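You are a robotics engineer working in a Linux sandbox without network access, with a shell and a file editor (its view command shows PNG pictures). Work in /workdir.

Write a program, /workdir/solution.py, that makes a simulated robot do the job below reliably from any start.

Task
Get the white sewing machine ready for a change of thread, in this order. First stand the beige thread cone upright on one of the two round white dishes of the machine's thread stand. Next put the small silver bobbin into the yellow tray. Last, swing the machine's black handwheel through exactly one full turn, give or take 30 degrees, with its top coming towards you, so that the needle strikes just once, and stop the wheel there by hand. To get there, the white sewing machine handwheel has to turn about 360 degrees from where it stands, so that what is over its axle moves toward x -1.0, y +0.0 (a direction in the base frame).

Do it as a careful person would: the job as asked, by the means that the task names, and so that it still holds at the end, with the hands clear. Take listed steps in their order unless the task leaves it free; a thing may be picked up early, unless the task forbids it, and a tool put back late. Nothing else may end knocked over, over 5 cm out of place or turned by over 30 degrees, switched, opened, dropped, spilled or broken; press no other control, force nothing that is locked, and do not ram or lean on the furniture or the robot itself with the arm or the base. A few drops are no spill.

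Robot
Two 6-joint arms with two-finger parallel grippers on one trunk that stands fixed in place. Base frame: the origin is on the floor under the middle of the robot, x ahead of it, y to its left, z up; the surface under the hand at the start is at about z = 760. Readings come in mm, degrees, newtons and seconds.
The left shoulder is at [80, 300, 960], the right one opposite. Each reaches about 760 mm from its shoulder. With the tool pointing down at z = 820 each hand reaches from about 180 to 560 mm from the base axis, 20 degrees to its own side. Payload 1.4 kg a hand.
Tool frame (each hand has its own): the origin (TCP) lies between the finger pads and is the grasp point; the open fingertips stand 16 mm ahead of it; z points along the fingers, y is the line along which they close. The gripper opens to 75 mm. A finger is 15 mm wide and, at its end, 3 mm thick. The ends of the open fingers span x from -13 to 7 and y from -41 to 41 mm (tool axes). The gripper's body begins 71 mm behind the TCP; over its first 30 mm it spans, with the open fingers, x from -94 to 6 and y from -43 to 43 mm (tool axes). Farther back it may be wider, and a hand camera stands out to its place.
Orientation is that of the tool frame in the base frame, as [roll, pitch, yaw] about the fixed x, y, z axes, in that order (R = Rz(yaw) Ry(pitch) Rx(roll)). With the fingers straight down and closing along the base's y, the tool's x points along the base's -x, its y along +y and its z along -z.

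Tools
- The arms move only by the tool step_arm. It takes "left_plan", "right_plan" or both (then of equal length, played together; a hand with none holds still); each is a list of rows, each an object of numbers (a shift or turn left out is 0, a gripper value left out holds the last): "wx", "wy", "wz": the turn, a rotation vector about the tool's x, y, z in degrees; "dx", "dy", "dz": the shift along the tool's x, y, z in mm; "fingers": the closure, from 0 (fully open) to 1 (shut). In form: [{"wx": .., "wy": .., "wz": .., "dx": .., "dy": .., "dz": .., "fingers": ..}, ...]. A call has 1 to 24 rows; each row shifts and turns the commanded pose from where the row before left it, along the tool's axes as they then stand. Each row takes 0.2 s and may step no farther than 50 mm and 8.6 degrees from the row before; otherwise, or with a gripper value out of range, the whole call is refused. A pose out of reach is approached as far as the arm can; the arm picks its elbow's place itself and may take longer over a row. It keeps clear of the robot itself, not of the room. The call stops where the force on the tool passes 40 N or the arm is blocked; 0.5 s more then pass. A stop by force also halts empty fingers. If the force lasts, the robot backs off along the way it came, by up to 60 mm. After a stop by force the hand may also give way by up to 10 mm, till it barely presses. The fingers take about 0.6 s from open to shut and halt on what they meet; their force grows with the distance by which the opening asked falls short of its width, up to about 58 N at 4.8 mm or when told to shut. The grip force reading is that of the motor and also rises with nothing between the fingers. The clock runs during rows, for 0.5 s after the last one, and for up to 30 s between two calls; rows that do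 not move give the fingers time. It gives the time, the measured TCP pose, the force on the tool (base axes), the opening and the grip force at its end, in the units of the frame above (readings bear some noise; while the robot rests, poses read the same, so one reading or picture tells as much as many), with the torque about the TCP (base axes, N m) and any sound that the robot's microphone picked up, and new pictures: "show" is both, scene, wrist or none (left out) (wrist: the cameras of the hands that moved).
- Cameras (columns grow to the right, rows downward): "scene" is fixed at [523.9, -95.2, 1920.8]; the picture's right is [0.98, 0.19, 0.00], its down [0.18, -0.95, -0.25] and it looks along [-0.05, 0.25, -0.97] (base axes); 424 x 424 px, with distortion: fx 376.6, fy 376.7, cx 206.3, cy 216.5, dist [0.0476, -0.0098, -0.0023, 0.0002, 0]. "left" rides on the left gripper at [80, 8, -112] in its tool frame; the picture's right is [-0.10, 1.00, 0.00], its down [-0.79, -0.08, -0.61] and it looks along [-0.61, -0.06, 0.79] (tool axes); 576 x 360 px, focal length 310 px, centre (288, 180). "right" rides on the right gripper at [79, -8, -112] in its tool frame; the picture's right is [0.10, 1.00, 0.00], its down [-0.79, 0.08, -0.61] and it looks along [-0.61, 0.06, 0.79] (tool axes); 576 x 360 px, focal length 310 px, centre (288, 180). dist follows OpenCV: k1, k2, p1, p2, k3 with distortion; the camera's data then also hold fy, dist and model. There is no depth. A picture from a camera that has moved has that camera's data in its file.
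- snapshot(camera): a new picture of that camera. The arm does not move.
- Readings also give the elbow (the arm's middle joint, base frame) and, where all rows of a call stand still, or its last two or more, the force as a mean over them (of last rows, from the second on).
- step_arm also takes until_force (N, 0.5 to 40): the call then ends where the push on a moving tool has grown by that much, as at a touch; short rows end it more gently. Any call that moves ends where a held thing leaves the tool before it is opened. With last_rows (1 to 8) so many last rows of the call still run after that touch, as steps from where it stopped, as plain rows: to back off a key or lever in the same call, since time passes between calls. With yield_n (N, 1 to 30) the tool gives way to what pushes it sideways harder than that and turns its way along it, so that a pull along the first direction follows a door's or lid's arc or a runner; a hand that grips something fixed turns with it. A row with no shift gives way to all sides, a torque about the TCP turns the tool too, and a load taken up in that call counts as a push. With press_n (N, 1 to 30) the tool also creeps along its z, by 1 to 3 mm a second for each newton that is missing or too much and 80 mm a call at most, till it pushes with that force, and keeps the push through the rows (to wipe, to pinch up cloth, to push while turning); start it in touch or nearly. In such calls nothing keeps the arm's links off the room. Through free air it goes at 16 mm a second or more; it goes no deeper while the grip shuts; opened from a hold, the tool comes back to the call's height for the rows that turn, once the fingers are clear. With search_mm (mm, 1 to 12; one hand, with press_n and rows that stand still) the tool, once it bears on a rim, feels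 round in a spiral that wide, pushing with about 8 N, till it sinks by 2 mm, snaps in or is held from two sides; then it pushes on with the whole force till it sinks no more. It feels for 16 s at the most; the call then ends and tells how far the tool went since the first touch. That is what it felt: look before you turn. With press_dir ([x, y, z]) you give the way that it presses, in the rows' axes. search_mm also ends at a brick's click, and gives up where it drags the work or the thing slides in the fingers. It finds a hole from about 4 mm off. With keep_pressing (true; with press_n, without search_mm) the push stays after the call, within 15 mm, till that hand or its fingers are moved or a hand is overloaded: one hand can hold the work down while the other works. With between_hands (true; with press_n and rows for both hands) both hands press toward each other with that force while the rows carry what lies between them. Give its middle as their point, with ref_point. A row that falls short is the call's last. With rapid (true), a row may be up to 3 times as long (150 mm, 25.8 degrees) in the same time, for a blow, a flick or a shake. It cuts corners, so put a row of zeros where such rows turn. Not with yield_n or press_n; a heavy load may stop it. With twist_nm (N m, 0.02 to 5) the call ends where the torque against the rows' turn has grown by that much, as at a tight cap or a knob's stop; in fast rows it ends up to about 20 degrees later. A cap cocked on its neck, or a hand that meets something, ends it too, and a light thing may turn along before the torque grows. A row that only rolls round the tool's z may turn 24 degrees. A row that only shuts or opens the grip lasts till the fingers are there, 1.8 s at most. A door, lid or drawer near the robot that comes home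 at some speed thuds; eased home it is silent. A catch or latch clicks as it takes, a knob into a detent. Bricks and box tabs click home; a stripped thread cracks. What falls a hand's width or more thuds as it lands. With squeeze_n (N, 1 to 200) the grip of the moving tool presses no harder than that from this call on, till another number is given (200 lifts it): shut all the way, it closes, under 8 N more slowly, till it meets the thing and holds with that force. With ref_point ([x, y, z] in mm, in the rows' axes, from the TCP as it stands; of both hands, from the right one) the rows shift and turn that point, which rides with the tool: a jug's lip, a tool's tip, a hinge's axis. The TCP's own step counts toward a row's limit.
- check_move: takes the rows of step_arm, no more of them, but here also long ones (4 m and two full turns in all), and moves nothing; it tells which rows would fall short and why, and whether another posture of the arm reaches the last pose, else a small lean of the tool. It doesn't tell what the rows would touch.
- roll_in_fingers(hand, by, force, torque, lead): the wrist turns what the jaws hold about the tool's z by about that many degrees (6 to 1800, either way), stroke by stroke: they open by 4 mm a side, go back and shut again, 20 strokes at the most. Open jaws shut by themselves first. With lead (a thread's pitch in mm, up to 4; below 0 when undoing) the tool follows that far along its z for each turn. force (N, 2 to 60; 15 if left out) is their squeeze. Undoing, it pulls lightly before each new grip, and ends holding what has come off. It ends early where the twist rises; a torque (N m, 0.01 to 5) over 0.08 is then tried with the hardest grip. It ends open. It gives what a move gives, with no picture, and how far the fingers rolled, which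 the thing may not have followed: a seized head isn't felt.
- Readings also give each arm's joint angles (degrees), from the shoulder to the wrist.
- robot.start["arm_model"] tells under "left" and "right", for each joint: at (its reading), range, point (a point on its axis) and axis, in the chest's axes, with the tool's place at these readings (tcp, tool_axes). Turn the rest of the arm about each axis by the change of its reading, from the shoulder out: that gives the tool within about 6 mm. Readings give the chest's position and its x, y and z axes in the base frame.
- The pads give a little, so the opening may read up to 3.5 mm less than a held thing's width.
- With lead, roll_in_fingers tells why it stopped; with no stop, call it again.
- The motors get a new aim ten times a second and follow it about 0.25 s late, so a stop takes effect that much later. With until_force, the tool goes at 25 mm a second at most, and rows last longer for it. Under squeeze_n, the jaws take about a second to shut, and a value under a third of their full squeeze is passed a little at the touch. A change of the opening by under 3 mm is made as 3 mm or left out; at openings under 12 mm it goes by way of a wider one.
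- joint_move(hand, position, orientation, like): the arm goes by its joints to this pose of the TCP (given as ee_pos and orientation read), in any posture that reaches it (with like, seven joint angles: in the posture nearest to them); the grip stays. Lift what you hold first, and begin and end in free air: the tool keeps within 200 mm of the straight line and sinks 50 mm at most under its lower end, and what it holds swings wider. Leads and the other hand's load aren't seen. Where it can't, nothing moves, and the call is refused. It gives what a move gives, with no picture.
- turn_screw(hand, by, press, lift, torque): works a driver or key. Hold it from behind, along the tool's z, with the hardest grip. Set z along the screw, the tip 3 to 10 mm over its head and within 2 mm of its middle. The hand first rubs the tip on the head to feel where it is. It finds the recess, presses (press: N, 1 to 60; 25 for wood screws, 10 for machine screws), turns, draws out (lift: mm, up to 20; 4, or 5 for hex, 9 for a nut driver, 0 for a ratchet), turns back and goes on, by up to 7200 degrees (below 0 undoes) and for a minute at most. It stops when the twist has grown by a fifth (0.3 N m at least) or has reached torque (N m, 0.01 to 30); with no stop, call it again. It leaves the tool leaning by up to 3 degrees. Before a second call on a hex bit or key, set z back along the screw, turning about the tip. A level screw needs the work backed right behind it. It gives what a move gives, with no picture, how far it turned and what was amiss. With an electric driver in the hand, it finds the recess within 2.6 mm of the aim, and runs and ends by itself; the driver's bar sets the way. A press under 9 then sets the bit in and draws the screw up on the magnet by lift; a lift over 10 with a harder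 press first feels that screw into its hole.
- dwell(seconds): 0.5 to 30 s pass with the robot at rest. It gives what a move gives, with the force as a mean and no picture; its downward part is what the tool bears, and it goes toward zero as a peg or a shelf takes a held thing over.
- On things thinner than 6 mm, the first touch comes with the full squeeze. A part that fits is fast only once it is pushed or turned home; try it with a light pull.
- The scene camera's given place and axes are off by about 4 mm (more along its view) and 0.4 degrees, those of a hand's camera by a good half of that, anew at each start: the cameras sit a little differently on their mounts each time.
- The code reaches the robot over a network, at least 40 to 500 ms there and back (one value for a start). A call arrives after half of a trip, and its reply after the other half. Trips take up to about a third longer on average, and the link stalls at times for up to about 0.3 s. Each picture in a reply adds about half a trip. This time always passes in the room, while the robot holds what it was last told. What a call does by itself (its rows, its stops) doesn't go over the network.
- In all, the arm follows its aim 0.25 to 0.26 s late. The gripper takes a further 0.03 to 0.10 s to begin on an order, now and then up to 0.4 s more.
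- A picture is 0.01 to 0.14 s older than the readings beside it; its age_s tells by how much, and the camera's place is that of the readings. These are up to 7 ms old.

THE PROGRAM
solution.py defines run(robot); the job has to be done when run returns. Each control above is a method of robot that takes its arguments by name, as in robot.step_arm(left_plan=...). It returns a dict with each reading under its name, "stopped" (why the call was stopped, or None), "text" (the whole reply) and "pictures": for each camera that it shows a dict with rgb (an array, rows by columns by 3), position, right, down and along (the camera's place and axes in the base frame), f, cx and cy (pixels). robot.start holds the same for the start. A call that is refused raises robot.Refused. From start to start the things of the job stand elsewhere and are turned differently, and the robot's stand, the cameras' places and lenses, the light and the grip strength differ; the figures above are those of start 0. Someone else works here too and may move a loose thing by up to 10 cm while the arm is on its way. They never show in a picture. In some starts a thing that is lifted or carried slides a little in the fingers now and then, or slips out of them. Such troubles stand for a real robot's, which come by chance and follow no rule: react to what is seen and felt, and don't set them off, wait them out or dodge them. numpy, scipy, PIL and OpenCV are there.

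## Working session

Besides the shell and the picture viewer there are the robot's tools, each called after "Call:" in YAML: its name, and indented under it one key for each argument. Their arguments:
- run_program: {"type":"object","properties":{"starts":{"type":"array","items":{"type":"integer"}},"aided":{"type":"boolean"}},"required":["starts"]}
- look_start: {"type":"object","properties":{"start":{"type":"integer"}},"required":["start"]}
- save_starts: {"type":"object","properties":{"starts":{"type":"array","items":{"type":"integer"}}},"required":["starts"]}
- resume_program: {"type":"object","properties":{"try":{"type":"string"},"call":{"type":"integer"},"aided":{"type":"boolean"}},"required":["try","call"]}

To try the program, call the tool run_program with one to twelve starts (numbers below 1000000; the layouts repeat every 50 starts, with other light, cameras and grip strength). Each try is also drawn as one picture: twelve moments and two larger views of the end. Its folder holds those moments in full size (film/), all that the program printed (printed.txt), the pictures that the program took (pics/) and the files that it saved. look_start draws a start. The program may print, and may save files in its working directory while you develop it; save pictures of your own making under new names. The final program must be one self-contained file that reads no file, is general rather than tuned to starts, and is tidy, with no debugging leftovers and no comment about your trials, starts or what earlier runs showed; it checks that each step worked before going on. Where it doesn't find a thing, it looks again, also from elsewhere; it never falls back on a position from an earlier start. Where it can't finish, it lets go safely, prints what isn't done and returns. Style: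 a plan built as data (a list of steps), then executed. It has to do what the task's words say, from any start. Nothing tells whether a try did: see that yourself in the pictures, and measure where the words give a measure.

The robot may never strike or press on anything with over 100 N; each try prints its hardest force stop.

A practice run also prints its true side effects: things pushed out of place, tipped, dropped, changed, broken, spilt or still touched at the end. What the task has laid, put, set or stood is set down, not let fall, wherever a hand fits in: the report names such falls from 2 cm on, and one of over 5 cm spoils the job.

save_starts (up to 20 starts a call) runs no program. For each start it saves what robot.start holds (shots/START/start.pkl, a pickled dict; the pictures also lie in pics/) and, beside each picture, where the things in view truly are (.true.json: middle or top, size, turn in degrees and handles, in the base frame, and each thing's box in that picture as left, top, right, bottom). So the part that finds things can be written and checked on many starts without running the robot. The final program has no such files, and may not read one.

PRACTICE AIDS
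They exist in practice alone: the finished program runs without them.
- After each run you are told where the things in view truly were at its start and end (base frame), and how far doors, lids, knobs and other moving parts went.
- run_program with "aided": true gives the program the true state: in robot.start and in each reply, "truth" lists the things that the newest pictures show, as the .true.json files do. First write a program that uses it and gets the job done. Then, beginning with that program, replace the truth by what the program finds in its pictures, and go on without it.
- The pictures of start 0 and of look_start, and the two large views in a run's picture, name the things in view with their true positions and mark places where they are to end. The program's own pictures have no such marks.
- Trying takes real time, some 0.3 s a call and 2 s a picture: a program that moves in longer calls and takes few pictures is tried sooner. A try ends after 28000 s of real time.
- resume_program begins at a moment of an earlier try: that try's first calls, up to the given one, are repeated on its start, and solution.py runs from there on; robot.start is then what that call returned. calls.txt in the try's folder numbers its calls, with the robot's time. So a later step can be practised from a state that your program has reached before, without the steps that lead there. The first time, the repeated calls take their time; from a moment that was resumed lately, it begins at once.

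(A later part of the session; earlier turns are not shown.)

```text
truly, at the end (base frame, mm): thread cone middle [715.0, -206.0, 1039.0], turned -177.0 degrees; white sewing machine thread stand top [715.0, -120.0, 966.0], turned -90.0 degrees; bobbin middle [298.0, 143.0, 789.0], turned -105.0 degrees; finished tray top [300.0, 140.0, 783.0], turned 97.0 degrees; white sewing machine handwheel middle [485.0, 51.0, 1005.0], turned to 367.5 degrees (shut 0.0, open 360.0); thread cone middle [330.0, -370.0, 845.0], turned 177.0 degrees; white sewing machine foot lifter middle [446.0, 515.0, 912.0], turned to -0.0 degrees (shut 0.0, open 60.0); oil can middle [450.0, -500.0, 853.0], turned 130.0 degrees; seam tape roll middle [500.0, -380.0, 766.0], turned 90.0 degrees; white sewing machine presser foot middle [493.0, 460.0, 831.0], slid to -0.0 (shut 0.0, open 18.0); white sewing machine bobbin cover middle [485.0, 353.0, 799.0], slid to 0.0 (shut 0.0, open 70.0); notepad middle [370.0, -640.0, 764.0], turned 100.0 degrees; white sewing machine stitch dial middle [415.0, 135.0, 930.0], turned to 90.0 degrees (shut 0.0, open 180.0); parts tray middle [300.0, 140.0, 789.0], turned 97.0 degrees; thread cone middle [650.0, -400.0, 833.0], turned 27.0 degrees; white sewing machine reverse lever middle [407.0, 148.0, 855.0], turned to 0.0 degrees (shut 0.0, open 30.0)
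truly, parts that move: white sewing machine handwheel turns from 0 (shut) to 360 (open) degrees: -0 at the start, -0 to 367.5 on the way, 367.5 at the end; white sewing machine foot lifter turns from 0 (shut) to 60 (open) degrees: -0 at the start, -0 to -0 on the way, -0 at the end; white sewing machine bobbin cover slides from 0 (shut) to 70 (open) mm: 0 at the start, 0 to 0 on the way, 0 at the end; white sewing machine presser foot slides from 0 (shut) to 18 (open) mm: -0 at the start, -0 to -0 on the way, -0 at the end; white sewing machine reverse lever turns from 0 (shut) to 30 (open) degrees: 0 at the start, 0 to 0 on the way, 0 at the end; white sewing machine stitch dial turns from 0 (shut) to 180 (open) degrees: 90 at the start, 90 to 90 on the way, 90 at the end; white sewing machine table power switch turns from 0 (shut) to 90 (open) degrees: 0 at the start, 0 to 0 on the way, 0 at the end
Done.

start 1367: the program ran to its end; ended at 212 s after 146 calls; force stops 0; side effects: none; picture: runs/063_start1367/film.png
truly, at the start (base frame, mm): thread cone middle [618.0, 9.0, 853.0], turned 139.0 degrees; white sewing machine thread stand top [765.0, -120.0, 966.0], turned -90.0 degrees; bobbin middle [357.0, -157.0, 785.0], turned 175.0 degrees; finished tray top [353.0, 72.0, 783.0], turned 88.0 degrees; white sewing machine handwheel middle [535.0, 51.0, 1005.0], turned to -0.0 degrees (shut 0.0, open 360.0); thread cone middle [380.0, -370.0, 845.0], turned 177.0 degrees; seam tape roll middle [550.0, -380.0, 766.0], turned 90.0 degrees; oil can middle [500.0, -500.0, 853.0], turned 130.0 degrees; white sewing machine reverse lever middle [457.0, 148.0, 855.0], turned to 0.0 degrees (shut 0.0, open 30.0); thread cone middle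 [700.0, -400.0, 833.0], turned 27.0 degrees; white sewing machine stitch dial middle [465.0, 135.0, 930.0], turned to 90.0 degrees (shut 0.0, open 180.0); white sewing machine bobbin cover middle [535.0, 353.0, 799.0], slid to 0.0 (shut 0.0, open 70.0); parts tray middle [353.0, 72.0, 789.0], turned 88.0 degrees; cross screwdriver middle [720.0, -315.0, 772.0], turned -180.0 degrees; white sewing machine foot lifter middle [496.0, 515.0, 912.0], turned to -0.0 degrees (shut 0.0, open 60.0); thread cone middle [680.0, -520.0, 833.0], turned -179.0 degrees
truly, at the end (base frame, mm): thread cone middle [763.0, -205.0, 1039.0], turned 91.0 degrees; white sewing machine thread stand top [765.0, -120.0, 966.0], turned -90.0 degrees; bobbin middle [359.0, 85.0, 789.0], turned 137.0 degrees; finished tray top [353.0, 79.0, 783.0], turned 88.0 degrees; white sewing machine handwheel middle [535.0, 51.0, 1005.0], turned to 369.2 degrees (shut 0.0, open 360.0); thread cone middle [380.0, -370.0, 845.0], turned 177.0 degrees; white sewing machine foot lifter middle [496.0, 515.0, 912.0], turned to -0.0 degrees (shut 0.0, open 60.0); oil can middle [500.0, -500.0, 853.0], turned 130.0 degrees; white sewing machine stitch dial middle [465.0, 135.0, 930.0], turned to 90.0 degrees (shut 0.0, open 180.0); seam tape roll middle [550.0, -380.0, 766.0], turned 90.0 degrees; white sewing machine bobbin cover middle [535.0, 353.0, 799.0], slid to 0.0 (shut 0.0, open 70.0); white sewing machine reverse lever middle [457.0, 148.0, 855.0], turned to 0.0 degrees (shut 0.0, open 30.0); notepad middle [420.0, -640.0, 764.0], turned 100.0 degrees; parts tray middle [353.0, 79.0, 789.0], turned 88.0 degrees
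truly, parts that move: white sewing machine handwheel turns from 0 (shut) to 360 (open) degrees: -0 at the start, -0 to 369.2 on the way, 369.2 at the end; white sewing machine reverse lever turns from 0 (shut) to 30 (open) degrees: 0 at the start, 0 to 0 on the way, 0 at the end; white sewing machine stitch dial turns from 0 (shut) to 180 (open) degrees: 90 at the start, 90 to 90 on the way, 90 at the end; white sewing machine bobbin cover slides from 0 (shut) to 70 (open) mm: 0 at the start, 0 to 0 on the way, 0 at the end; white sewing machine foot lifter turns from 0 (shut) to 60 (open) degrees: -0 at the start, -0 to -0 on the way, -0 at the end; white sewing machine table power switch turns from 0 (shut) to 90 (open) degrees: 0 at the start, 0 to 0 on the way, 0 at the end
Done.

start 1371: the program ran to its end; ended at 243 s after 170 calls; force stops 0; side effects: none; picture: runs/063_start1371/film.png
truly, at the start (base frame, mm): thread cone middle [491.0, 63.0, 853.0], turned -105.0 degrees; white sewing machine thread stand top [715.0, -70.0, 966.0], turned -90.0 degrees; bobbin middle [341.0, -25.0, 785.0], turned 155.0 degrees; finished tray top [279.0, 92.0, 783.0], turned -102.0 degrees; white sewing machine handwheel middle [485.0, 101.0, 1005.0], turned to -0.0 degrees (shut 0.0, open 360.0); thread cone middle [330.0, -320.0, 845.0], turned 177.0 degrees; oil can middle [450.0, -450.0, 853.0], turned 130.0 degrees; seam tape roll middle [500.0, -330.0, 766.0], turned 90.0 degrees; white sewing machine bobbin cover middle [485.0, 403.0, 799.0], slid to 0.0 (shut 0.0, open 70.0); white sewing machine reverse lever middle [407.0, 198.0, 855.0], turned to 0.0 degrees (shut 0.0, open 30.0); white sewing machine stitch dial middle [415.0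, 185.0, 930.0], turned to 90.0 degrees (shut 0.0, open 180.0); white sewing machine foot lifter middle [446.0, 565.0, 912.0], turned to -0.0 degrees (shut 0.0, open 60.0); white sewing machine presser foot middle [493.0, 510.0, 831.0], slid to -0.0 (shut 0.0, open 18.0); thread cone middle [650.0, -350.0, 833.0], turned 27.0 degrees; thread cone middle [630.0, -470.0, 833.0], turned -179.0 degrees; cross screwdriver middle [670.0, -265.0, 772.0], turned -180.0 degrees
truly, at the end (base frame, mm): thread cone middle [707.0, -159.0, 1039.0], turned -166.0 degrees; white sewing machine thread stand top [715.0, -70.0, 966.0], turned -90.0 degrees; bobbin middle [273.0, 91.0, 789.0], turned 169.0 degrees; finished tray top [275.0, 87.0, 783.0], turned -102.0 degrees; white sewing machine handwheel middle [485.0, 101.0, 1005.0], turned to 360.6 degrees (shut 0.0, open 360.0); thread cone middle [330.0, -320.0, 845.0], turned 177.0 degrees; white sewing machine foot lifter middle [446.0, 565.0, 912.0], turned to -0.0 degrees (shut 0.0, open 60.0); oil can middle [450.0, -450.0, 853.0], turned 130.0 degrees; white sewing machine stitch dial middle [415.0, 185.0, 930.0], turned to 90.0 degrees (shut 0.0, open 180.0); white sewing machine reverse lever middle [407.0, 198.0, 855.0], turned to 0.0 degrees (shut 0.0, open 30.0); white sewing machine presser foot middle [493.0, 510.0, 831.0], slid to -0.0 (shut 0.0, open 18.0); white sewing machine bobbin cover middle [485.0, 403.0, 799.0], slid to 0.0 (shut 0.0, open 70.0); seam tape roll middle [500.0, -330.0, 766.0], turned 90.0 degrees; notepad middle [370.0, -590.0, 764.0], turned 100.0 degrees; parts tray middle [275.0, 87.0, 789.0], turned -102.0 degrees; thread cone middle [650.0, -350.0, 833.0], turned 27.0 degrees
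truly, parts that move: white sewing machine handwheel turns from 0 (shut) to 360 (open) degrees: -0 at the start, -0 to 360.6 on the way, 360.6 at the end; white sewing machine bobbin cover slides from 0 (shut) to 70 (open) mm: 0 at the start, 0 to 0 on the way, 0 at the end; white sewing machine reverse lever turns from 0 (shut) to 30 (open) degrees: 0 at the start, 0 to 0 on the way, 0 at the end; white sewing machine stitch dial turns from 0 (shut) to 180 (open) degrees: 90 at the start, 90 to 90 on the way, 90 at the end; white sewing machine foot lifter turns from 0 (shut) to 60 (open) degrees: -0 at the start, -0 to -0 on the way, -0 at the end; white sewing machine presser foot slides from 0 (shut) to 18 (open) mm: -0 at the start, -0 to -0 on the way, -0 at the end; white sewing machine table power switch turns from 0 (shut) to 90 (open) degrees: 0 at the start, 0 to 0 on the way, 0 at the end
Done.

start 1376: the program ran to its end; ended at 256 s after 149 calls; force stops 0; side effects: none; picture: runs/063_start1376/film.png
truly, at the start (base frame, mm): thread cone middle [473.0, -34.0, 853.0], turned -179.0 degrees; white sewing machine thread stand top [715.0, -70.0, 966.0], turned -90.0 degrees; bobbin middle [238.0, -31.0, 785.0], turned -155.0 degrees; finished tray top [277.0, 137.0, 783.0], turned 111.0 degrees; white sewing machine handwheel middle [485.0, 101.0, 1005.0], turned to -0.0 degrees (shut 0.0, open 360.0); thread cone middle [330.0, -320.0, 845.0], turned 177.0 degrees; oil can middle [450.0, -450.0, 853.0], turned 130.0 degrees; seam tape roll middle [500.0, -330.0, 766.0], turned 90.0 degrees; white sewing machine bobbin cover middle [485.0, 403.0, 799.0], slid to 0.0 (shut 0.0, open 70.0); white sewing machine reverse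 lever middle [407.0, 198.0, 855.0], turned to 0.0 degrees (shut 0.0, open 30.0); white sewing machine stitch dial middle [415.0, 185.0, 930.0], turned to 90.0 degrees (shut 0.0, open 180.0); white sewing machine foot lifter middle [446.0, 565.0, 912.0], turned to -0.0 degrees (shut 0.0, open 60.0); parts tray middle [277.0, 137.0, 789.0], turned 111.0 degrees; thread cone middle [650.0, -350.0, 833.0], turned 27.0 degrees; thread cone middle [630.0, -470.0, 833.0], turned -179.0 degrees; cross screwdriver middle [670.0, -265.0, 772.0], turned -180.0 degrees
truly, at the end (base frame, mm): thread cone middle [712.0, -154.0, 1039.0], turned 171.0 degrees; white sewing machine thread stand top [715.0, -70.0, 966.0], turned -90.0 degrees; bobbin middle [286.0, 130.0, 789.0], turned -56.0 degrees; finished tray top [280.0, 132.0, 783.0], turned 112.0 degrees; white sewing machine handwheel middle [485.0, 101.0, 1005.0], turned to 358.9 degrees (shut 0.0, open 360.0); thread cone middle [330.0, -320.0, 845.0], turned 177.0 degrees; oil can middle [450.0, -450.0, 853.0], turned 130.0 degrees; white sewing machine foot lifter middle [446.0, 565.0, 912.0], turned to -0.0 degrees (shut 0.0, open 60.0); seam tape roll middle [500.0, -330.0, 766.0], turned 90.0 degrees; white sewing machine stitch dial middle [415.0, 185.0, 930.0], turned to 90.0 degrees (shut 0.0, open 180.0); notepad middle [370.0, -590.0, 764.0], turned 100.0 degrees; white sewing machine bobbin cover middle [485.0, 403.0, 799.0], slid to 0.0 (shut 0.0, open 70.0); white sewing machine reverse lever middle [407.0, 198.0, 855.0], turned to 0.0 degrees (shut 0.0, open 30.0); parts tray middle [280.0, 132.0, 789.0], turned 112.0 degrees; thread cone middle [650.0, -350.0, 833.0], turned 27.0 degrees; thread cone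 middle [630.0, -470.0, 833.0], turned -179.0 degrees
truly, parts that move: white sewing machine handwheel turns from 0 (shut) to 360 (open) degrees: -0 at the start, -0 to 358.9 on the way, 358.9 at the end; white sewing machine bobbin cover slides from 0 (shut) to 70 (open) mm: 0 at the start, 0 to 0 on the way, 0 at the end; white sewing machine reverse lever turns from 0 (shut) to 30 (open) degrees: 0 at the start, 0 to 0 on the way, 0 at the end; white sewing machine stitch dial turns from 0 (shut) to 180 (open) degrees: 90 at the start, 90 to 90 on the way, 90 at the end; white sewing machine foot lifter turns from 0 (shut) to 60 (open) degrees: -0 at the start, -0 to -0 on the way, -0 at the end; white sewing machine table power switch turns from 0 (shut) to 90 (open) degrees: 0 at the start, 0 to 0 on the way, 0 at the end
pick up the bobbin: the bobbin is not where it seemed to be
Done.

start 1380: the program ran to its end; ended at 200 s after 141 calls; force stops 0; side effects: none; picture: runs/063_start1380/film.png
truly, at the start (base frame, mm): thread cone middle [527.0, -134.0, 853.0], turned 144.0 degrees; white sewing machine thread stand top [715.0, -70.0, 966.0], turned -90.0 degrees; bobbin middle [331.0, -100.0, 785.0], turned 38.0 degrees; finished tray top [277.0, 62.0, 783.0], turned 112.0 degrees; white sewing machine handwheel middle [485.0, 101.0, 1005.0], turned to -0.0 degrees (shut 0.0, open 360.0); thread cone middle [330.0, -320.0, 845.0], turned 177.0 degrees; oil can middle [450.0, -450.0, 853.0], turned 130.0 degrees; seam tape roll middle [500.0, -330.0, 766.0], turned 90.0 degrees; white sewing machine bobbin cover middle [485.0, 403.0, 799.0], slid to 0.0 (shut 0.0, open 70.0); white sewing machine reverse lever middle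 [407.0, 198.0, 855.0], turned to 0.0 degrees (shut 0.0, open 30.0); white sewing machine stitch dial middle [415.0, 185.0, 930.0], turned to 90.0 degrees (shut 0.0, open 180.0); white sewing machine foot lifter middle [446.0, 565.0, 912.0], turned to -0.0 degrees (shut 0.0, open 60.0); thread cone middle [650.0, -350.0, 833.0], turned 27.0 degrees; thread cone middle [630.0, -470.0, 833.0], turned -179.0 degrees; cross screwdriver middle [670.0, -265.0, 772.0], turned -180.0 degrees; notepad middle [370.0, -590.0, 764.0], turned 100.0 degrees
truly, at the end (base frame, mm): thread cone middle [710.0, -152.0, 1039.0], turned 153.0 degrees; white sewing machine thread stand top [715.0, -70.0, 966.0], turned -90.0 degrees; bobbin middle [271.0, 64.0, 789.0], turned 38.0 degrees; finished tray top [274.0, 65.0, 783.0], turned 112.0 degrees; white sewing machine handwheel middle [485.0, 101.0, 1005.0], turned to 355.8 degrees (shut 0.0, open 360.0); thread cone middle [330.0, -320.0, 845.0], turned 177.0 degrees; white sewing machine foot lifter middle [446.0, 565.0, 912.0], turned to -0.0 degrees (shut 0.0, open 60.0); oil can middle [450.0, -450.0, 853.0], turned 130.0 degrees; white sewing machine stitch dial middle [415.0, 185.0, 930.0], turned to 90.0 degrees (shut 0.0, open 180.0); white sewing machine reverse lever middle [407.0, 198.0, 855.0], turned to 0.0 degrees (shut 0.0, open 30.0); white sewing machine bobbin cover middle [485.0, 403.0, 799.0], slid to 0.0 (shut 0.0, open 70.0); seam tape roll middle [500.0, -330.0, 766.0], turned 90.0 degrees; notepad middle [370.0, -590.0, 764.0], turned 100.0 degrees; parts tray middle [274.0, 65.0, 789.0], turned 112.0 degrees; thread cone middle [650.0, -350.0, 833.0], turned 27.0 degrees; thread cone middle [630.0, -470.0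, 833.0], turned -179.0 degrees
truly, parts that move: white sewing machine handwheel turns from 0 (shut) to 360 (open) degrees: -0 at the start, -0 to 355.8 on the way, 355.8 at the end; white sewing machine bobbin cover slides from 0 (shut) to 70 (open) mm: 0 at the start, 0 to 0 on the way, 0 at the end; white sewing machine reverse lever turns from 0 (shut) to 30 (open) degrees: 0 at the start, 0 to 0 on the way, 0 at the end; white sewing machine stitch dial turns from 0 (shut) to 180 (open) degrees: 90 at the start, 90 to 90 on the way, 90 at the end; white sewing machine foot lifter turns from 0 (shut) to 60 (open) degrees: -0 at the start, -0 to -0 on the way, -0 at the end; white sewing machine table power switch turns from 0 (shut) to 90 (open) degrees: 0 at the start, 0 to 0 on the way, 0 at the end; white sewing machine presser foot slides from 0 (shut) to 18 (open) mm: -0 at the start, -0 to -0 on the way, -0 at the end
Done.

start 1384: the program ran to its end; ended at 265 s after 160 calls; force stops 0; side effects: none; picture: runs/063_start1384/film.png
truly, at the start (base frame, mm): thread cone middle [554.0, 62.0, 853.0], turned 118.0 degrees; white sewing machine thread stand top [715.0, -70.0, 966.0], turned -90.0 degrees; bobbin middle [377.0, -36.0, 785.0], turned 16.0 degrees; finished tray top [270.0, 210.0, 783.0], turned -75.0 degrees; white sewing machine handwheel middle [485.0, 101.0, 1005.0], turned to -0.0 degrees (shut 0.0, open 360.0); thread cone middle [330.0, -320.0, 845.0], turned 177.0 degrees; oil can middle [450.0, -450.0, 853.0], turned 130.0 degrees; seam tape roll middle [500.0, -330.0, 766.0], turned 90.0 degrees; parts tray middle [270.0, 210.0, 789.0], turned -75.0 degrees; white sewing machine bobbin cover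 middle [485.0, 403.0, 799.0], slid to 0.0 (shut 0.0, open 70.0); white sewing machine reverse lever middle [407.0, 198.0, 855.0], turned to 0.0 degrees (shut 0.0, open 30.0); white sewing machine stitch dial middle [415.0, 185.0, 930.0], turned to 90.0 degrees (shut 0.0, open 180.0); white sewing machine foot lifter middle [446.0, 565.0, 912.0], turned to -0.0 degrees (shut 0.0, open 60.0); thread cone middle [650.0, -350.0, 833.0], turned 27.0 degrees; thread cone middle [630.0, -470.0, 833.0], turned -179.0 degrees; cross screwdriver middle [670.0, -265.0, 772.0], turned -180.0 degrees
truly, at the end (base frame, mm): thread cone middle [707.0, -155.0, 1039.0], turned 38.0 degrees; white sewing machine thread stand top [715.0, -70.0, 966.0], turned -90.0 degrees; bobbin middle [270.0, 202.0, 789.0], turned 34.0 degrees; finished tray top [269.0, 203.0, 783.0], turned -75.0 degrees; white sewing machine handwheel middle [485.0, 101.0, 1005.0], turned to 357.8 degrees (shut 0.0, open 360.0); thread cone middle [330.0, -320.0, 845.0], turned 177.0 degrees; white sewing machine foot lifter middle [446.0, 565.0, 912.0], turned to -0.0 degrees (shut 0.0, open 60.0); oil can middle [450.0, -450.0, 853.0], turned 130.0 degrees; white sewing machine stitch dial middle [415.0, 185.0, 930.0], turned to 90.0 degrees (shut 0.0, open 180.0); parts tray middle [269.0, 203.0, 789.0], turned -75.0 degrees; white sewing machine reverse lever middle [407.0, 198.0, 855.0], turned to 0.0 degrees (shut 0.0, open 30.0); white sewing machine bobbin cover middle [485.0, 403.0, 799.0], slid to 0.0 (shut 0.0, open 70.0); seam tape roll middle [500.0, -330.0, 766.0], turned 90.0 degrees; notepad middle [370.0, -590.0, 764.0], turned 100.0 degrees; thread cone middle [650.0, -350.0, 833.0], turned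 27.0 degrees
truly, parts that move: white sewing machine handwheel turns from 0 (shut) to 360 (open) degrees: -0 at the start, -0 to 357.8 on the way, 357.8 at the end; white sewing machine bobbin cover slides from 0 (shut) to 70 (open) mm: 0 at the start, 0 to 0 on the way, 0 at the end; white sewing machine reverse lever turns from 0 (shut) to 30 (open) degrees: 0 at the start, 0 to 0 on the way, 0 at the end; white sewing machine stitch dial turns from 0 (shut) to 180 (open) degrees: 90 at the start, 90 to 90 on the way, 90 at the end; white sewing machine foot lifter turns from 0 (shut) to 60 (open) degrees: -0 at the start, -0 to -0 on the way, -0 at the end; white sewing machine table power switch turns from 0 (shut) to 90 (open) degrees: 0 at the start, 0 to 0 on the way, 0 at the end
pick up the bobbin: the bobbin is not where it seemed to be
Done.

start 1388: the program ran to its end; ended at 242 s after 155 calls; force stops 0; side effects: none; picture: runs/063_start1388/film.png
truly, at the start (base frame, mm): thread cone middle [654.0, -227.0, 853.0], turned -39.0 degrees; white sewing machine thread stand top [739.0, -343.0, 966.0], turned -135.0 degrees; bobbin middle [549.0, -125.0, 785.0], turned -59.0 degrees; finished tray top [519.0, 6.0, 783.0], turned 44.0 degrees; white sewing machine handwheel middle [697.0, -60.0, 1005.0], turned to -0.0 degrees (shut 0.0, open 360.0); thread cone middle [290.0, -247.0, 845.0], turned 132.0 degrees; seam tape roll middle [403.0, -375.0, 766.0], turned 45.0 degrees; oil can middle [283.0, -425.0, 853.0], turned 85.0 degrees; thread cone middle [495.0, -495.0, 833.0], turned -18.0 degrees; cross screwdriver middle [569.0, -449.0, 772.0], turned 135.0 degrees; thread cone middle [396.0, -566.0, 833.0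], turned 136.0 degrees; white sewing machine table power switch middle [456.0, 67.0, 685.0], turned to 0.0 degrees (shut 0.0, open 90.0); parts tray middle [519.0, 6.0, 789.0], turned 44.0 degrees; notepad middle [127.0, -467.0, 764.0], turned 55.0 degrees; thread cone middle [615.0, -615.0, 845.0], turned 172.0 degrees; white sewing machine reverse lever middle [711.0, 64.0, 855.0], turned to 0.0 degrees (shut 0.0, open 30.0)
truly, at the end (base frame, mm): thread cone middle [676.0, -397.0, 1039.0], turned -30.0 degrees; white sewing machine thread stand top [739.0, -343.0, 966.0], turned -135.0 degrees; bobbin middle [528.0, 10.0, 789.0], turned -87.0 degrees; finished tray top [520.0, 6.0, 783.0], turned 44.0 degrees; white sewing machine handwheel middle [697.0, -60.0, 1005.0], turned to 366.5 degrees (shut 0.0, open 360.0); thread cone middle [290.0, -247.0, 845.0], turned 132.0 degrees; oil can middle [283.0, -425.0, 853.0], turned 85.0 degrees; seam tape roll middle [403.0, -375.0, 766.0], turned 45.0 degrees; notepad middle [127.0, -467.0, 764.0], turned 55.0 degrees; thread cone middle [396.0, -566.0, 833.0], turned 136.0 degrees; thread cone middle [495.0, -495.0, 833.0], turned -18.0 degrees; cross screwdriver middle [569.0, -449.0, 772.0], turned 135.0 degrees; tape measure middle [290.0, -700.0, 793.0], turned 75.0 degrees
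truly, parts that move: white sewing machine handwheel turns from 0 (shut) to 360 (open) degrees: -0 at the start, -0 to 366.5 on the way, 366.5 at the end; white sewing machine table power switch turns from 0 (shut) to 90 (open) degrees: 0 at the start, 0 to 0 on the way, 0 at the end; white sewing machine reverse lever turns from 0 (shut) to 30 (open) degrees: 0 at the start, 0 to 0 on the way, 0 at the end; white sewing machine stitch dial turns from 0 (shut) to 180 (open) degrees: 90 at the start, 90 to 90 on the way, 90 at the end; white sewing machine bobbin cover slides from 0 (shut) to 70 (open) mm: 0 at the start, 0 to 0 on the way, 0 at the end
Done.

start 1392: the program ran to its end; ended at 662 s after 308 calls; force stops 0; side effects: none; picture: runs/063_start1392/film.png
truly, at the start (base frame, mm): thread cone middle [568.0, 187.0, 853.0], turned 109.0 degrees; white sewing machine thread stand top [765.0, 80.0, 966.0], turned -90.0 degrees; bobbin middle [380.0, 166.0, 785.0], turned -50.0 degrees; finished tray top [327.0, 414.0, 783.0], turned 79.0 degrees; white sewing machine handwheel middle [535.0, 251.0, 1005.0], turned to -0.0 degrees (shut 0.0, open 360.0); oil can middle [500.0, -300.0, 853.0], turned 130.0 degrees; thread cone middle [380.0, -170.0, 845.0], turned 177.0 degrees; parts tray middle [327.0, 414.0, 789.0], turned 79.0 degrees; white sewing machine reverse lever middle [457.0, 348.0, 855.0], turned to 0.0 degrees (shut 0.0, open 30.0); white sewing machine stitch dial middle [465.0, 335.0, 930.0], turned to 90.0 degrees (shut 0.0, open 180.0); notepad middle [420.0, -440.0, 764.0], turned 100.0 degrees; seam tape roll middle [550.0, -180.0, 766.0], turned 90.0 degrees; white sewing machine table power switch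 middle [275.0, 170.0, 685.0], turned to 0.0 degrees (shut 0.0, open 90.0); thread cone middle [680.0, -320.0, 833.0], turned -179.0 degrees; thread cone middle [700.0, -200.0, 833.0], turned 27.0 degrees; white sewing machine bobbin cover middle [535.0, 553.0, 799.0], slid to 0.0 (shut 0.0, open 70.0)
truly, at the end (base frame, mm): thread cone middle [762.0, 168.0, 1039.0], turned 68.0 degrees; white sewing machine thread stand top [765.0, 80.0, 966.0], turned -90.0 degrees; bobbin middle [319.0, 411.0, 789.0], turned -16.0 degrees; finished tray top [327.0, 414.0, 783.0], turned 79.0 degrees; white sewing machine handwheel middle [535.0, 251.0, 1005.0], turned to 404.2 degrees (shut 0.0, open 360.0); thread cone middle [380.0, -170.0, 845.0], turned 177.0 degrees; oil can middle [500.0, -300.0, 853.0], turned 130.0 degrees; parts tray middle [327.0, 414.0, 789.0], turned 79.0 degrees; notepad middle [420.0, -440.0, 764.0], turned 100.0 degrees; white sewing machine stitch dial middle [465.0, 335.0, 930.0], turned to 90.0 degrees (shut 0.0, open 180.0); white sewing machine reverse lever middle [457.0, 348.0, 855.0], turned to 0.0 degrees (shut 0.0, open 30.0); seam tape roll middle [550.0, -180.0, 766.0], turned 90.0 degrees; white sewing machine foot lifter middle [496.0, 715.0, 912.0], turned to -0.0 degrees (shut 0.0, open 60.0); white sewing machine bobbin cover middle [535.0, 553.0, 799.0], slid to 0.0 (shut 0.0, open 70.0)
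truly, parts that move: white sewing machine handwheel turns from 0 (shut) to 360 (open) degrees: -0 at the start, -0 to 415.6 on the way, 404.2 at the end; white sewing machine reverse lever turns from 0 (shut) to 30 (open) degrees: 0 at the start, 0 to 0 on the way, 0 at the end; white sewing machine stitch dial turns from 0 (shut) to 180 (open) degrees: 90 at the start, 90 to 90 on the way, 90 at the end; white sewing machine table power switch turns from 0 (shut) to 90 (open) degrees: 0 at the start, 0 to 0 on the way, 0 at the end; white sewing machine bobbin cover slides from 0 (shut) to 70 (open) mm: 0 at the start, 0 to 0 on the way, 0 at the end; white sewing machine foot lifter turns from 0 (shut) to 60 (open) degrees: -0 at the start, -0 to -0 on the way, -0 at the end; white sewing machine presser foot slides from 0 (shut) to 18 (open) mm: -0 at the start, -0 to -0 on the way, -0 at the end
pick up the thread cone: the cone has slid to the edge of the fingers
turn the handwheel once: stopped in row 16 (right hand): the arm was blocked (hand on something outside); the commanded pose is now the measured one
turn the handwheel once: stopped in row 17 (right hand): the arm was blocked (hand on something outside); the commanded pose is now the measured one
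turn the handwheel once: stopped in row 15 (right hand): the arm was blocked (hand on something outside); the commanded pose is now the measured one
turn the handwheel once: stopped in row 15 (right hand): the arm was blocked (hand on something outside); the commanded pose is now the measured one
turn the handwheel once: stopped in row 17 (right hand): the arm was blocked (hand on something outside); the commanded pose is now the measured one
turn the handwheel once: stopped in row 15 (right hand): the arm was blocked (hand on something outside); the commanded pose is now the measured one
turn the handwheel once: stopped in row 16 (right hand): the arm was blocked (hand on something outside); the commanded pose is now the measured one
Not done: turn the handwheel once

start 1397: the program ran to its end; ended at 311 s after 172 calls; force stops 0; side effects: none; picture: runs/063_start1397/film.png
truly, at the start (base frame, mm): thread cone middle [542.0, -201.0, 853.0], turned -45.0 degrees; white sewing machine thread stand top [765.0, -120.0, 966.0], turned -90.0 degrees; bobbin middle [429.0, -8.0, 785.0], turned -104.0 degrees; finished tray top [316.0, 77.0, 783.0], turned -95.0 degrees; white sewing machine handwheel middle [535.0, 51.0, 1005.0], turned to -0.0 degrees (shut 0.0, open 360.0); seam tape roll middle [550.0, -380.0, 766.0], turned 90.0 degrees; thread cone middle [380.0, -370.0, 845.0], turned 177.0 degrees; oil can middle [500.0, -500.0, 853.0], turned 130.0 degrees; white sewing machine reverse lever middle [457.0, 148.0, 855.0], turned to 0.0 degrees (shut 0.0, open 30.0); white sewing machine stitch dial middle [465.0, 135.0, 930.0], turned to 90.0 degrees (shut 0.0, open 180.0); thread cone middle [700.0, -400.0, 833.0], turned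 27.0 degrees; parts tray middle [316.0, 77.0, 789.0], turned -95.0 degrees; white sewing machine bobbin cover middle [535.0, 353.0, 799.0], slid to 0.0 (shut 0.0, open 70.0); cross screwdriver middle [720.0, -315.0, 772.0], turned -180.0 degrees; white sewing machine foot lifter middle [496.0, 515.0, 912.0], turned to -0.0 degrees (shut 0.0, open 60.0); thread cone middle [680.0, -520.0, 833.0], turned -179.0 degrees
truly, at the end (base frame, mm): thread cone middle [751.0, -209.0, 1039.0], turned -29.0 degrees; white sewing machine thread stand top [765.0, -120.0, 966.0], turned -90.0 degrees; bobbin middle [320.0, 69.0, 789.0], turned -69.0 degrees; finished tray top [315.0, 73.0, 783.0], turned -95.0 degrees; white sewing machine handwheel middle [535.0, 51.0, 1005.0], turned to 358.8 degrees (shut 0.0, open 360.0); thread cone middle [380.0, -370.0, 845.0], turned 177.0 degrees; white sewing machine foot lifter middle [496.0, 515.0, 912.0], turned to -0.0 degrees (shut 0.0, open 60.0); oil can middle [500.0, -500.0, 853.0], turned 130.0 degrees; white sewing machine stitch dial middle [465.0, 135.0, 930.0], turned to 90.0 degrees (shut 0.0, open 180.0); white sewing machine bobbin cover middle [535.0, 353.0, 799.0], slid to 0.0 (shut 0.0, open 70.0); white sewing machine reverse lever middle [457.0, 148.0, 855.0], turned to 0.0 degrees (shut 0.0, open 30.0); seam tape roll middle [550.0, -380.0, 766.0], turned 90.0 degrees; parts tray middle [315.0, 73.0, 789.0], turned -95.0 degrees; notepad middle [420.0, -640.0, 764.0], turned 100.0 degrees
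truly, parts that move: white sewing machine handwheel turns from 0 (shut) to 360 (open) degrees: -0 at the start, -0 to 358.8 on the way, 358.8 at the end; white sewing machine reverse lever turns from 0 (shut) to 30 (open) degrees: 0 at the start, 0 to 0 on the way, 0 at the end; white sewing machine stitch dial turns from 0 (shut) to 180 (open) degrees: 90 at the start, 90 to 90 on the way, 90 at the end; white sewing machine bobbin cover slides from 0 (shut) to 70 (open) mm: 0 at the start, 0 to 0 on the way, 0 at the end; white sewing machine foot lifter turns from 0 (shut) to 60 (open) degrees: -0 at the start, -0 to -0 on the way, -0 at the end; white sewing machine table power switch turns from 0 (shut) to 90 (open) degrees: 0 at the start, 0 to 0 on the way, 0 at the end
stand the cone on a dish: stopped in row 10 (right hand): the held thing left the tool; the commanded pose is now the measured one
Done.
```

```bash
cd /workdir; python dev/build.py dev; cat src/a_arm.py | sed -n '60,175p'; cat dev/x_wheel.py; cat dev/harness.py
```

```text
def length(vectors):
    return np.linalg.norm(vectors, axis=-1)


def combinations(*ranges):
    """Every combination of the given values, as one array for each range."""
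    return [axis.ravel() for axis in np.meshgrid(*ranges, indexing="ij")]


def blend(start, end, shares):
    """Poses on the straight way between two poses."""
    shares = np.asarray(shares, float)[:, None]
    poses = start @ twist(shares * rotvec_of(inverse(start) @ end))
    poses[:, :3, 3] = start[:3, 3] + shares * (end[:3, 3] - start[:3, 3])
    return poses


inverse = np.linalg.inv


# ---------------------------------------------------------------- the arms

ARM_BASE = {"left": (60.0, 300.0, 960.0), "right": (60.0, -300.0, 960.0)}
JOINT_SIGNS = {"left": np.array([-1, 1, 1, 1, -1, -1]), "right": np.ones(6)}
JOINT_ZEROS = np.array([0, 0, 90, 0, 90, 0])
JOINT_LIMITS = np.array([[-148, -88, 2, -88, 2, -118], [173, 118, 175, 88, 178, 118]])
JOINT_STIFFNESS = np.array([80.0, 80.0, 80.0, 10.0, 10.0, 10.0])  # N m per radian
JOINT_SLACK = np.array([0.25, 0.85, 0.6, 0.65, 0.6, 0.4])         # how far friction may hold a joint back
SHOULDER, UPPER_ARM, FOREARM, WRIST, FLANGE = 20.0, 264.0, (245.0, 0.0, 60.0), 74.0, (166.3, 0.0, -44.0)
FINGERTIP = 16.0
WIDEST = 75.0


def aim(azimuth, dip, roll=0.0):
    """Tool orientation whose fingers point along the azimuth and dip below the horizontal."""
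    return turn(2, azimuth) @ turn(1, dip) @ turn(0, roll) @ turn(1, 90.0)


def backed(pose, back, up, nod=0.0):
    """The tool's pose drawn back on the level, raised, and dipped farther."""
    ahead = pose[..., :3, 2] * (1, 1, 0)
    return shift(up * UP - back * ahead / np.maximum(length(ahead)[..., None], 1e-6)) @ pose @ turn(1, nod)


def link_frames(hand, joints):
    """Frames of the upper arm, forearm, wrist, hand mount and tool."""
    angles = JOINT_SIGNS[hand] * (np.asarray(joints, float) - JOINT_ZEROS)
    upper = shift(ARM_BASE[hand]) @ turn(2, angles[..., 0]) @ shift([SHOULDER, 0, 0]) @ turn(1, angles[..., 1])
    fore = upper @ shift([0, 0, UPPER_ARM]) @ turn(1, angles[..., 2])
    wrist = fore @ shift(FOREARM) @ turn(1, angles[..., 3])
    mount = wrist @ shift([WRIST, 0, 0]) @ turn(2, -angles[..., 4])
    tool = mount @ turn(0, angles[..., 5]) @ shift(FLANGE) @ turn(1, 90.0)
    return upper, fore, wrist, mount, tool


def tool_pose(hand, joints):
    return link_frames(hand, joints)[-1]


def solve_joints(hand, poses, shortfall=0.0):
    """Joint angles for tool poses; not-a-number where the stretched arm misses them by more than the shortfall."""
    flange = poses @ turn(1, -90.0)
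    centre = (flange @ shift(-np.array(FLANGE)))[..., :3, 3] - ARM_BASE[hand]
    swing = heading(centre)
    local = turn(2, -swing) @ flange
    dip = np.degrees(np.arctan2(-local[..., 2, 0], local[..., 0, 0]))
    yaw = -np.degrees(np.arcsin(np.clip(local[..., 1, 0], -1, 1)))
    rest = turn(2, yaw) @ turn(1, -dip) @ local
    roll = np.degrees(np.arctan2(rest[..., 2, 1], rest[..., 1, 1]))
    out = length(centre[..., :2]) - SHOULDER - WRIST * np.cos(np.radians(dip))
    up = centre[..., 2] + WRIST * np.sin(np.radians(dip))
    span = np.hypot(out, up)
    cosine = (UPPER_ARM ** 2 + span ** 2 - length(FOREARM) ** 2) / (2 * UPPER_ARM * span)
    cosine = np.where(span < UPPER_ARM + length(FOREARM) + shortfall, np.clip(cosine, -1, 1), np.nan)
    lean = np.pi / 2 - np.arctan2(up, out) - np.arccos(cosine)
    slope = np.arctan2(up - UPPER_ARM * np.cos(lean), out - UPPER_ARM * np.sin(lean))
    fore = np.degrees(np.arctan2(FOREARM[2], FOREARM[0]) - slope)
    angles = np.stack([swing, np.degrees(lean), fore - np.degrees(lean), dip - fore, yaw, roll], axis=-1)
    return JOINT_SIGNS[hand] * angles + JOINT_ZEROS


def joint_room(joints):
    """Degrees to the nearest joint limit or to a stretched elbow; negative where out of reach."""
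    room = np.minimum(joints - JOINT_LIMITS[0], JOINT_LIMITS[1] - joints)
    room[..., 2] -= 18.0
    return np.nan_to_num(room.min(axis=-1), nan=-99.0)


def spring(hand, joints, force):
    """How far past their angles the springy joints must be told to go, for the fingertips to push with `force`."""
    probes = joints[..., None, :] + np.vstack([np.zeros(6), 0.01 * np.eye(6)])
    tips = apply(tool_pose(hand, probes), [(0, 0, FINGERTIP)])[..., 0, :]
    levers = (tips[..., 1:, :] - tips[..., :1, :]) / 1000.0 / np.radians(0.01)
    return np.degrees((levers @ force[..., None])[..., 0] / JOINT_STIFFNESS)


def vertical_slack(hand, joints):
    """How far friction alone may hold the tool above its command."""
    heights = tool_pose(hand, joints + np.vstack([np.zeros(6), np.diag(JOINT_SLACK)]))[:, 2, 3]
    return np.abs(heights[1:] - heights[0]).sum()


def chain(start, end, count):
    """Balls (x, y, z, radius) in a row."""
    return np.linspace(start, end, count)


def finger_balls(opening):
    balls = []
    for side in (-1, 1):
        pad = side * opening / 2
        balls += [chain((-3, pad + side * 2, 9, 7), (-8, pad + side * 7, -22, 12), 4),
                  chain((-8, pad + side * 11, -40, 15), (-8, pad + side * 16, -60, 18), 2),
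                  chain((-24, pad + side * 8, -36, 14), (-56, pad + side * 12, -64, 18), 3)]

PLAN = [PLAN[0], PLAN[-1]._replace(tries=2)]
"""dev only: logs every reply and builds solution.py"""
import pickle,time,traceback,numpy as np
class Logged:
    def __init__(s,robot): s._r=robot;s.start=robot.start;s.Refused=robot.Refused;s.log=[('start',{},robot.start)];s.notes=[]
    def __getattr__(s,name):
        f=getattr(s._r,name)
        def g(**kw):
            r=f(**kw);s.log.append((name,kw,r));return r
        return g
    def note(s,tag,**kw): s.notes.append((len(s.log)-1,tag,kw))
    def save(s): pickle.dump((s.log,s.notes),open('log.pkl','wb'))
def wrapped(run):
    def go(robot):
        np.set_printoptions(precision=1,suppress=True,linewidth=170)
        L=Logged(robot)
        try: run(L)
        except Exception: traceback.print_exc(limit=-4)
        finally: L.save()
    return go
```

Call:
run_program:
  starts: [1392]
  aided: true

```text
start 1392: the program ran to its end; ended at 272 s after 138 calls; force stops 0; side effects: none; picture: runs/064_start1392/film.png
truly, at the start (base frame, mm): thread cone middle [568.0, 187.0, 853.0], turned 109.0 degrees; white sewing machine thread stand top [765.0, 80.0, 966.0], turned -90.0 degrees; bobbin middle [380.0, 166.0, 785.0], turned -50.0 degrees; finished tray top [327.0, 414.0, 783.0], turned 79.0 degrees; white sewing machine handwheel middle [535.0, 251.0, 1005.0], turned to -0.0 degrees (shut 0.0, open 360.0); oil can middle [500.0, -300.0, 853.0], turned 130.0 degrees; thread cone middle [380.0, -170.0, 845.0], turned 177.0 degrees; parts tray middle [327.0, 414.0, 789.0], turned 79.0 degrees; white sewing machine reverse lever middle [457.0, 348.0, 855.0], turned to 0.0 degrees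 (shut 0.0, open 30.0); white sewing machine stitch dial middle [465.0, 335.0, 930.0], turned to 90.0 degrees (shut 0.0, open 180.0); notepad middle [420.0, -440.0, 764.0], turned 100.0 degrees; seam tape roll middle [550.0, -180.0, 766.0], turned 90.0 degrees; white sewing machine table power switch middle [275.0, 170.0, 685.0], turned to 0.0 degrees (shut 0.0, open 90.0); thread cone middle [680.0, -320.0, 833.0], turned -179.0 degrees; thread cone middle [700.0, -200.0, 833.0], turned 27.0 degrees; white sewing machine bobbin cover middle [535.0, 553.0, 799.0], slid to 0.0 (shut 0.0, open 70.0)
truly, at the end (base frame, mm): thread cone middle [762.0, 168.0, 1039.0], turned 63.0 degrees; white sewing machine thread stand top [765.0, 80.0, 966.0], turned -90.0 degrees; bobbin middle [321.0, 412.0, 789.0], turned -46.0 degrees; finished tray top [327.0, 412.0, 783.0], turned 79.0 degrees; white sewing machine handwheel middle [535.0, 251.0, 1005.0], turned to 373.8 degrees (shut 0.0, open 360.0); thread cone middle [380.0, -170.0, 845.0], turned 177.0 degrees; parts tray middle [327.0, 412.0, 789.0], turned 79.0 degrees; oil can middle [500.0, -300.0, 853.0], turned 130.0 degrees; notepad middle [420.0, -440.0, 764.0], turned 100.0 degrees; white sewing machine stitch dial middle [465.0, 335.0, 930.0], turned to 90.0 degrees (shut 0.0, open 180.0); white sewing machine reverse lever middle [457.0, 348.0, 855.0], turned to 0.0 degrees (shut 0.0, open 30.0); seam tape roll middle [550.0, -180.0, 766.0], turned 90.0 degrees; white sewing machine foot lifter middle [496.0, 715.0, 912.0], turned to -0.0 degrees (shut 0.0, open 60.0)
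truly, parts that move: white sewing machine handwheel turns from 0 (shut) to 360 (open) degrees: -0 at the start, -0 to 373.8 on the way, 373.8 at the end; white sewing machine reverse lever turns from 0 (shut) to 30 (open) degrees: 0 at the start, 0 to 0 on the way, 0 at the end; white sewing machine stitch dial turns from 0 (shut) to 180 (open) degrees: 90 at the start, 90 to 90 on the way, 90 at the end; white sewing machine table power switch turns from 0 (shut) to 90 (open) degrees: 0 at the start, 0 to 0 on the way, 0 at the end; white sewing machine bobbin cover slides from 0 (shut) to 70 (open) mm: 0 at the start, 0 to 0 on the way, 0 at the end; white sewing machine foot lifter turns from 0 (shut) to 60 (open) degrees: -0 at the start, -0 to -0 on the way, -0 at the end
Done.
```

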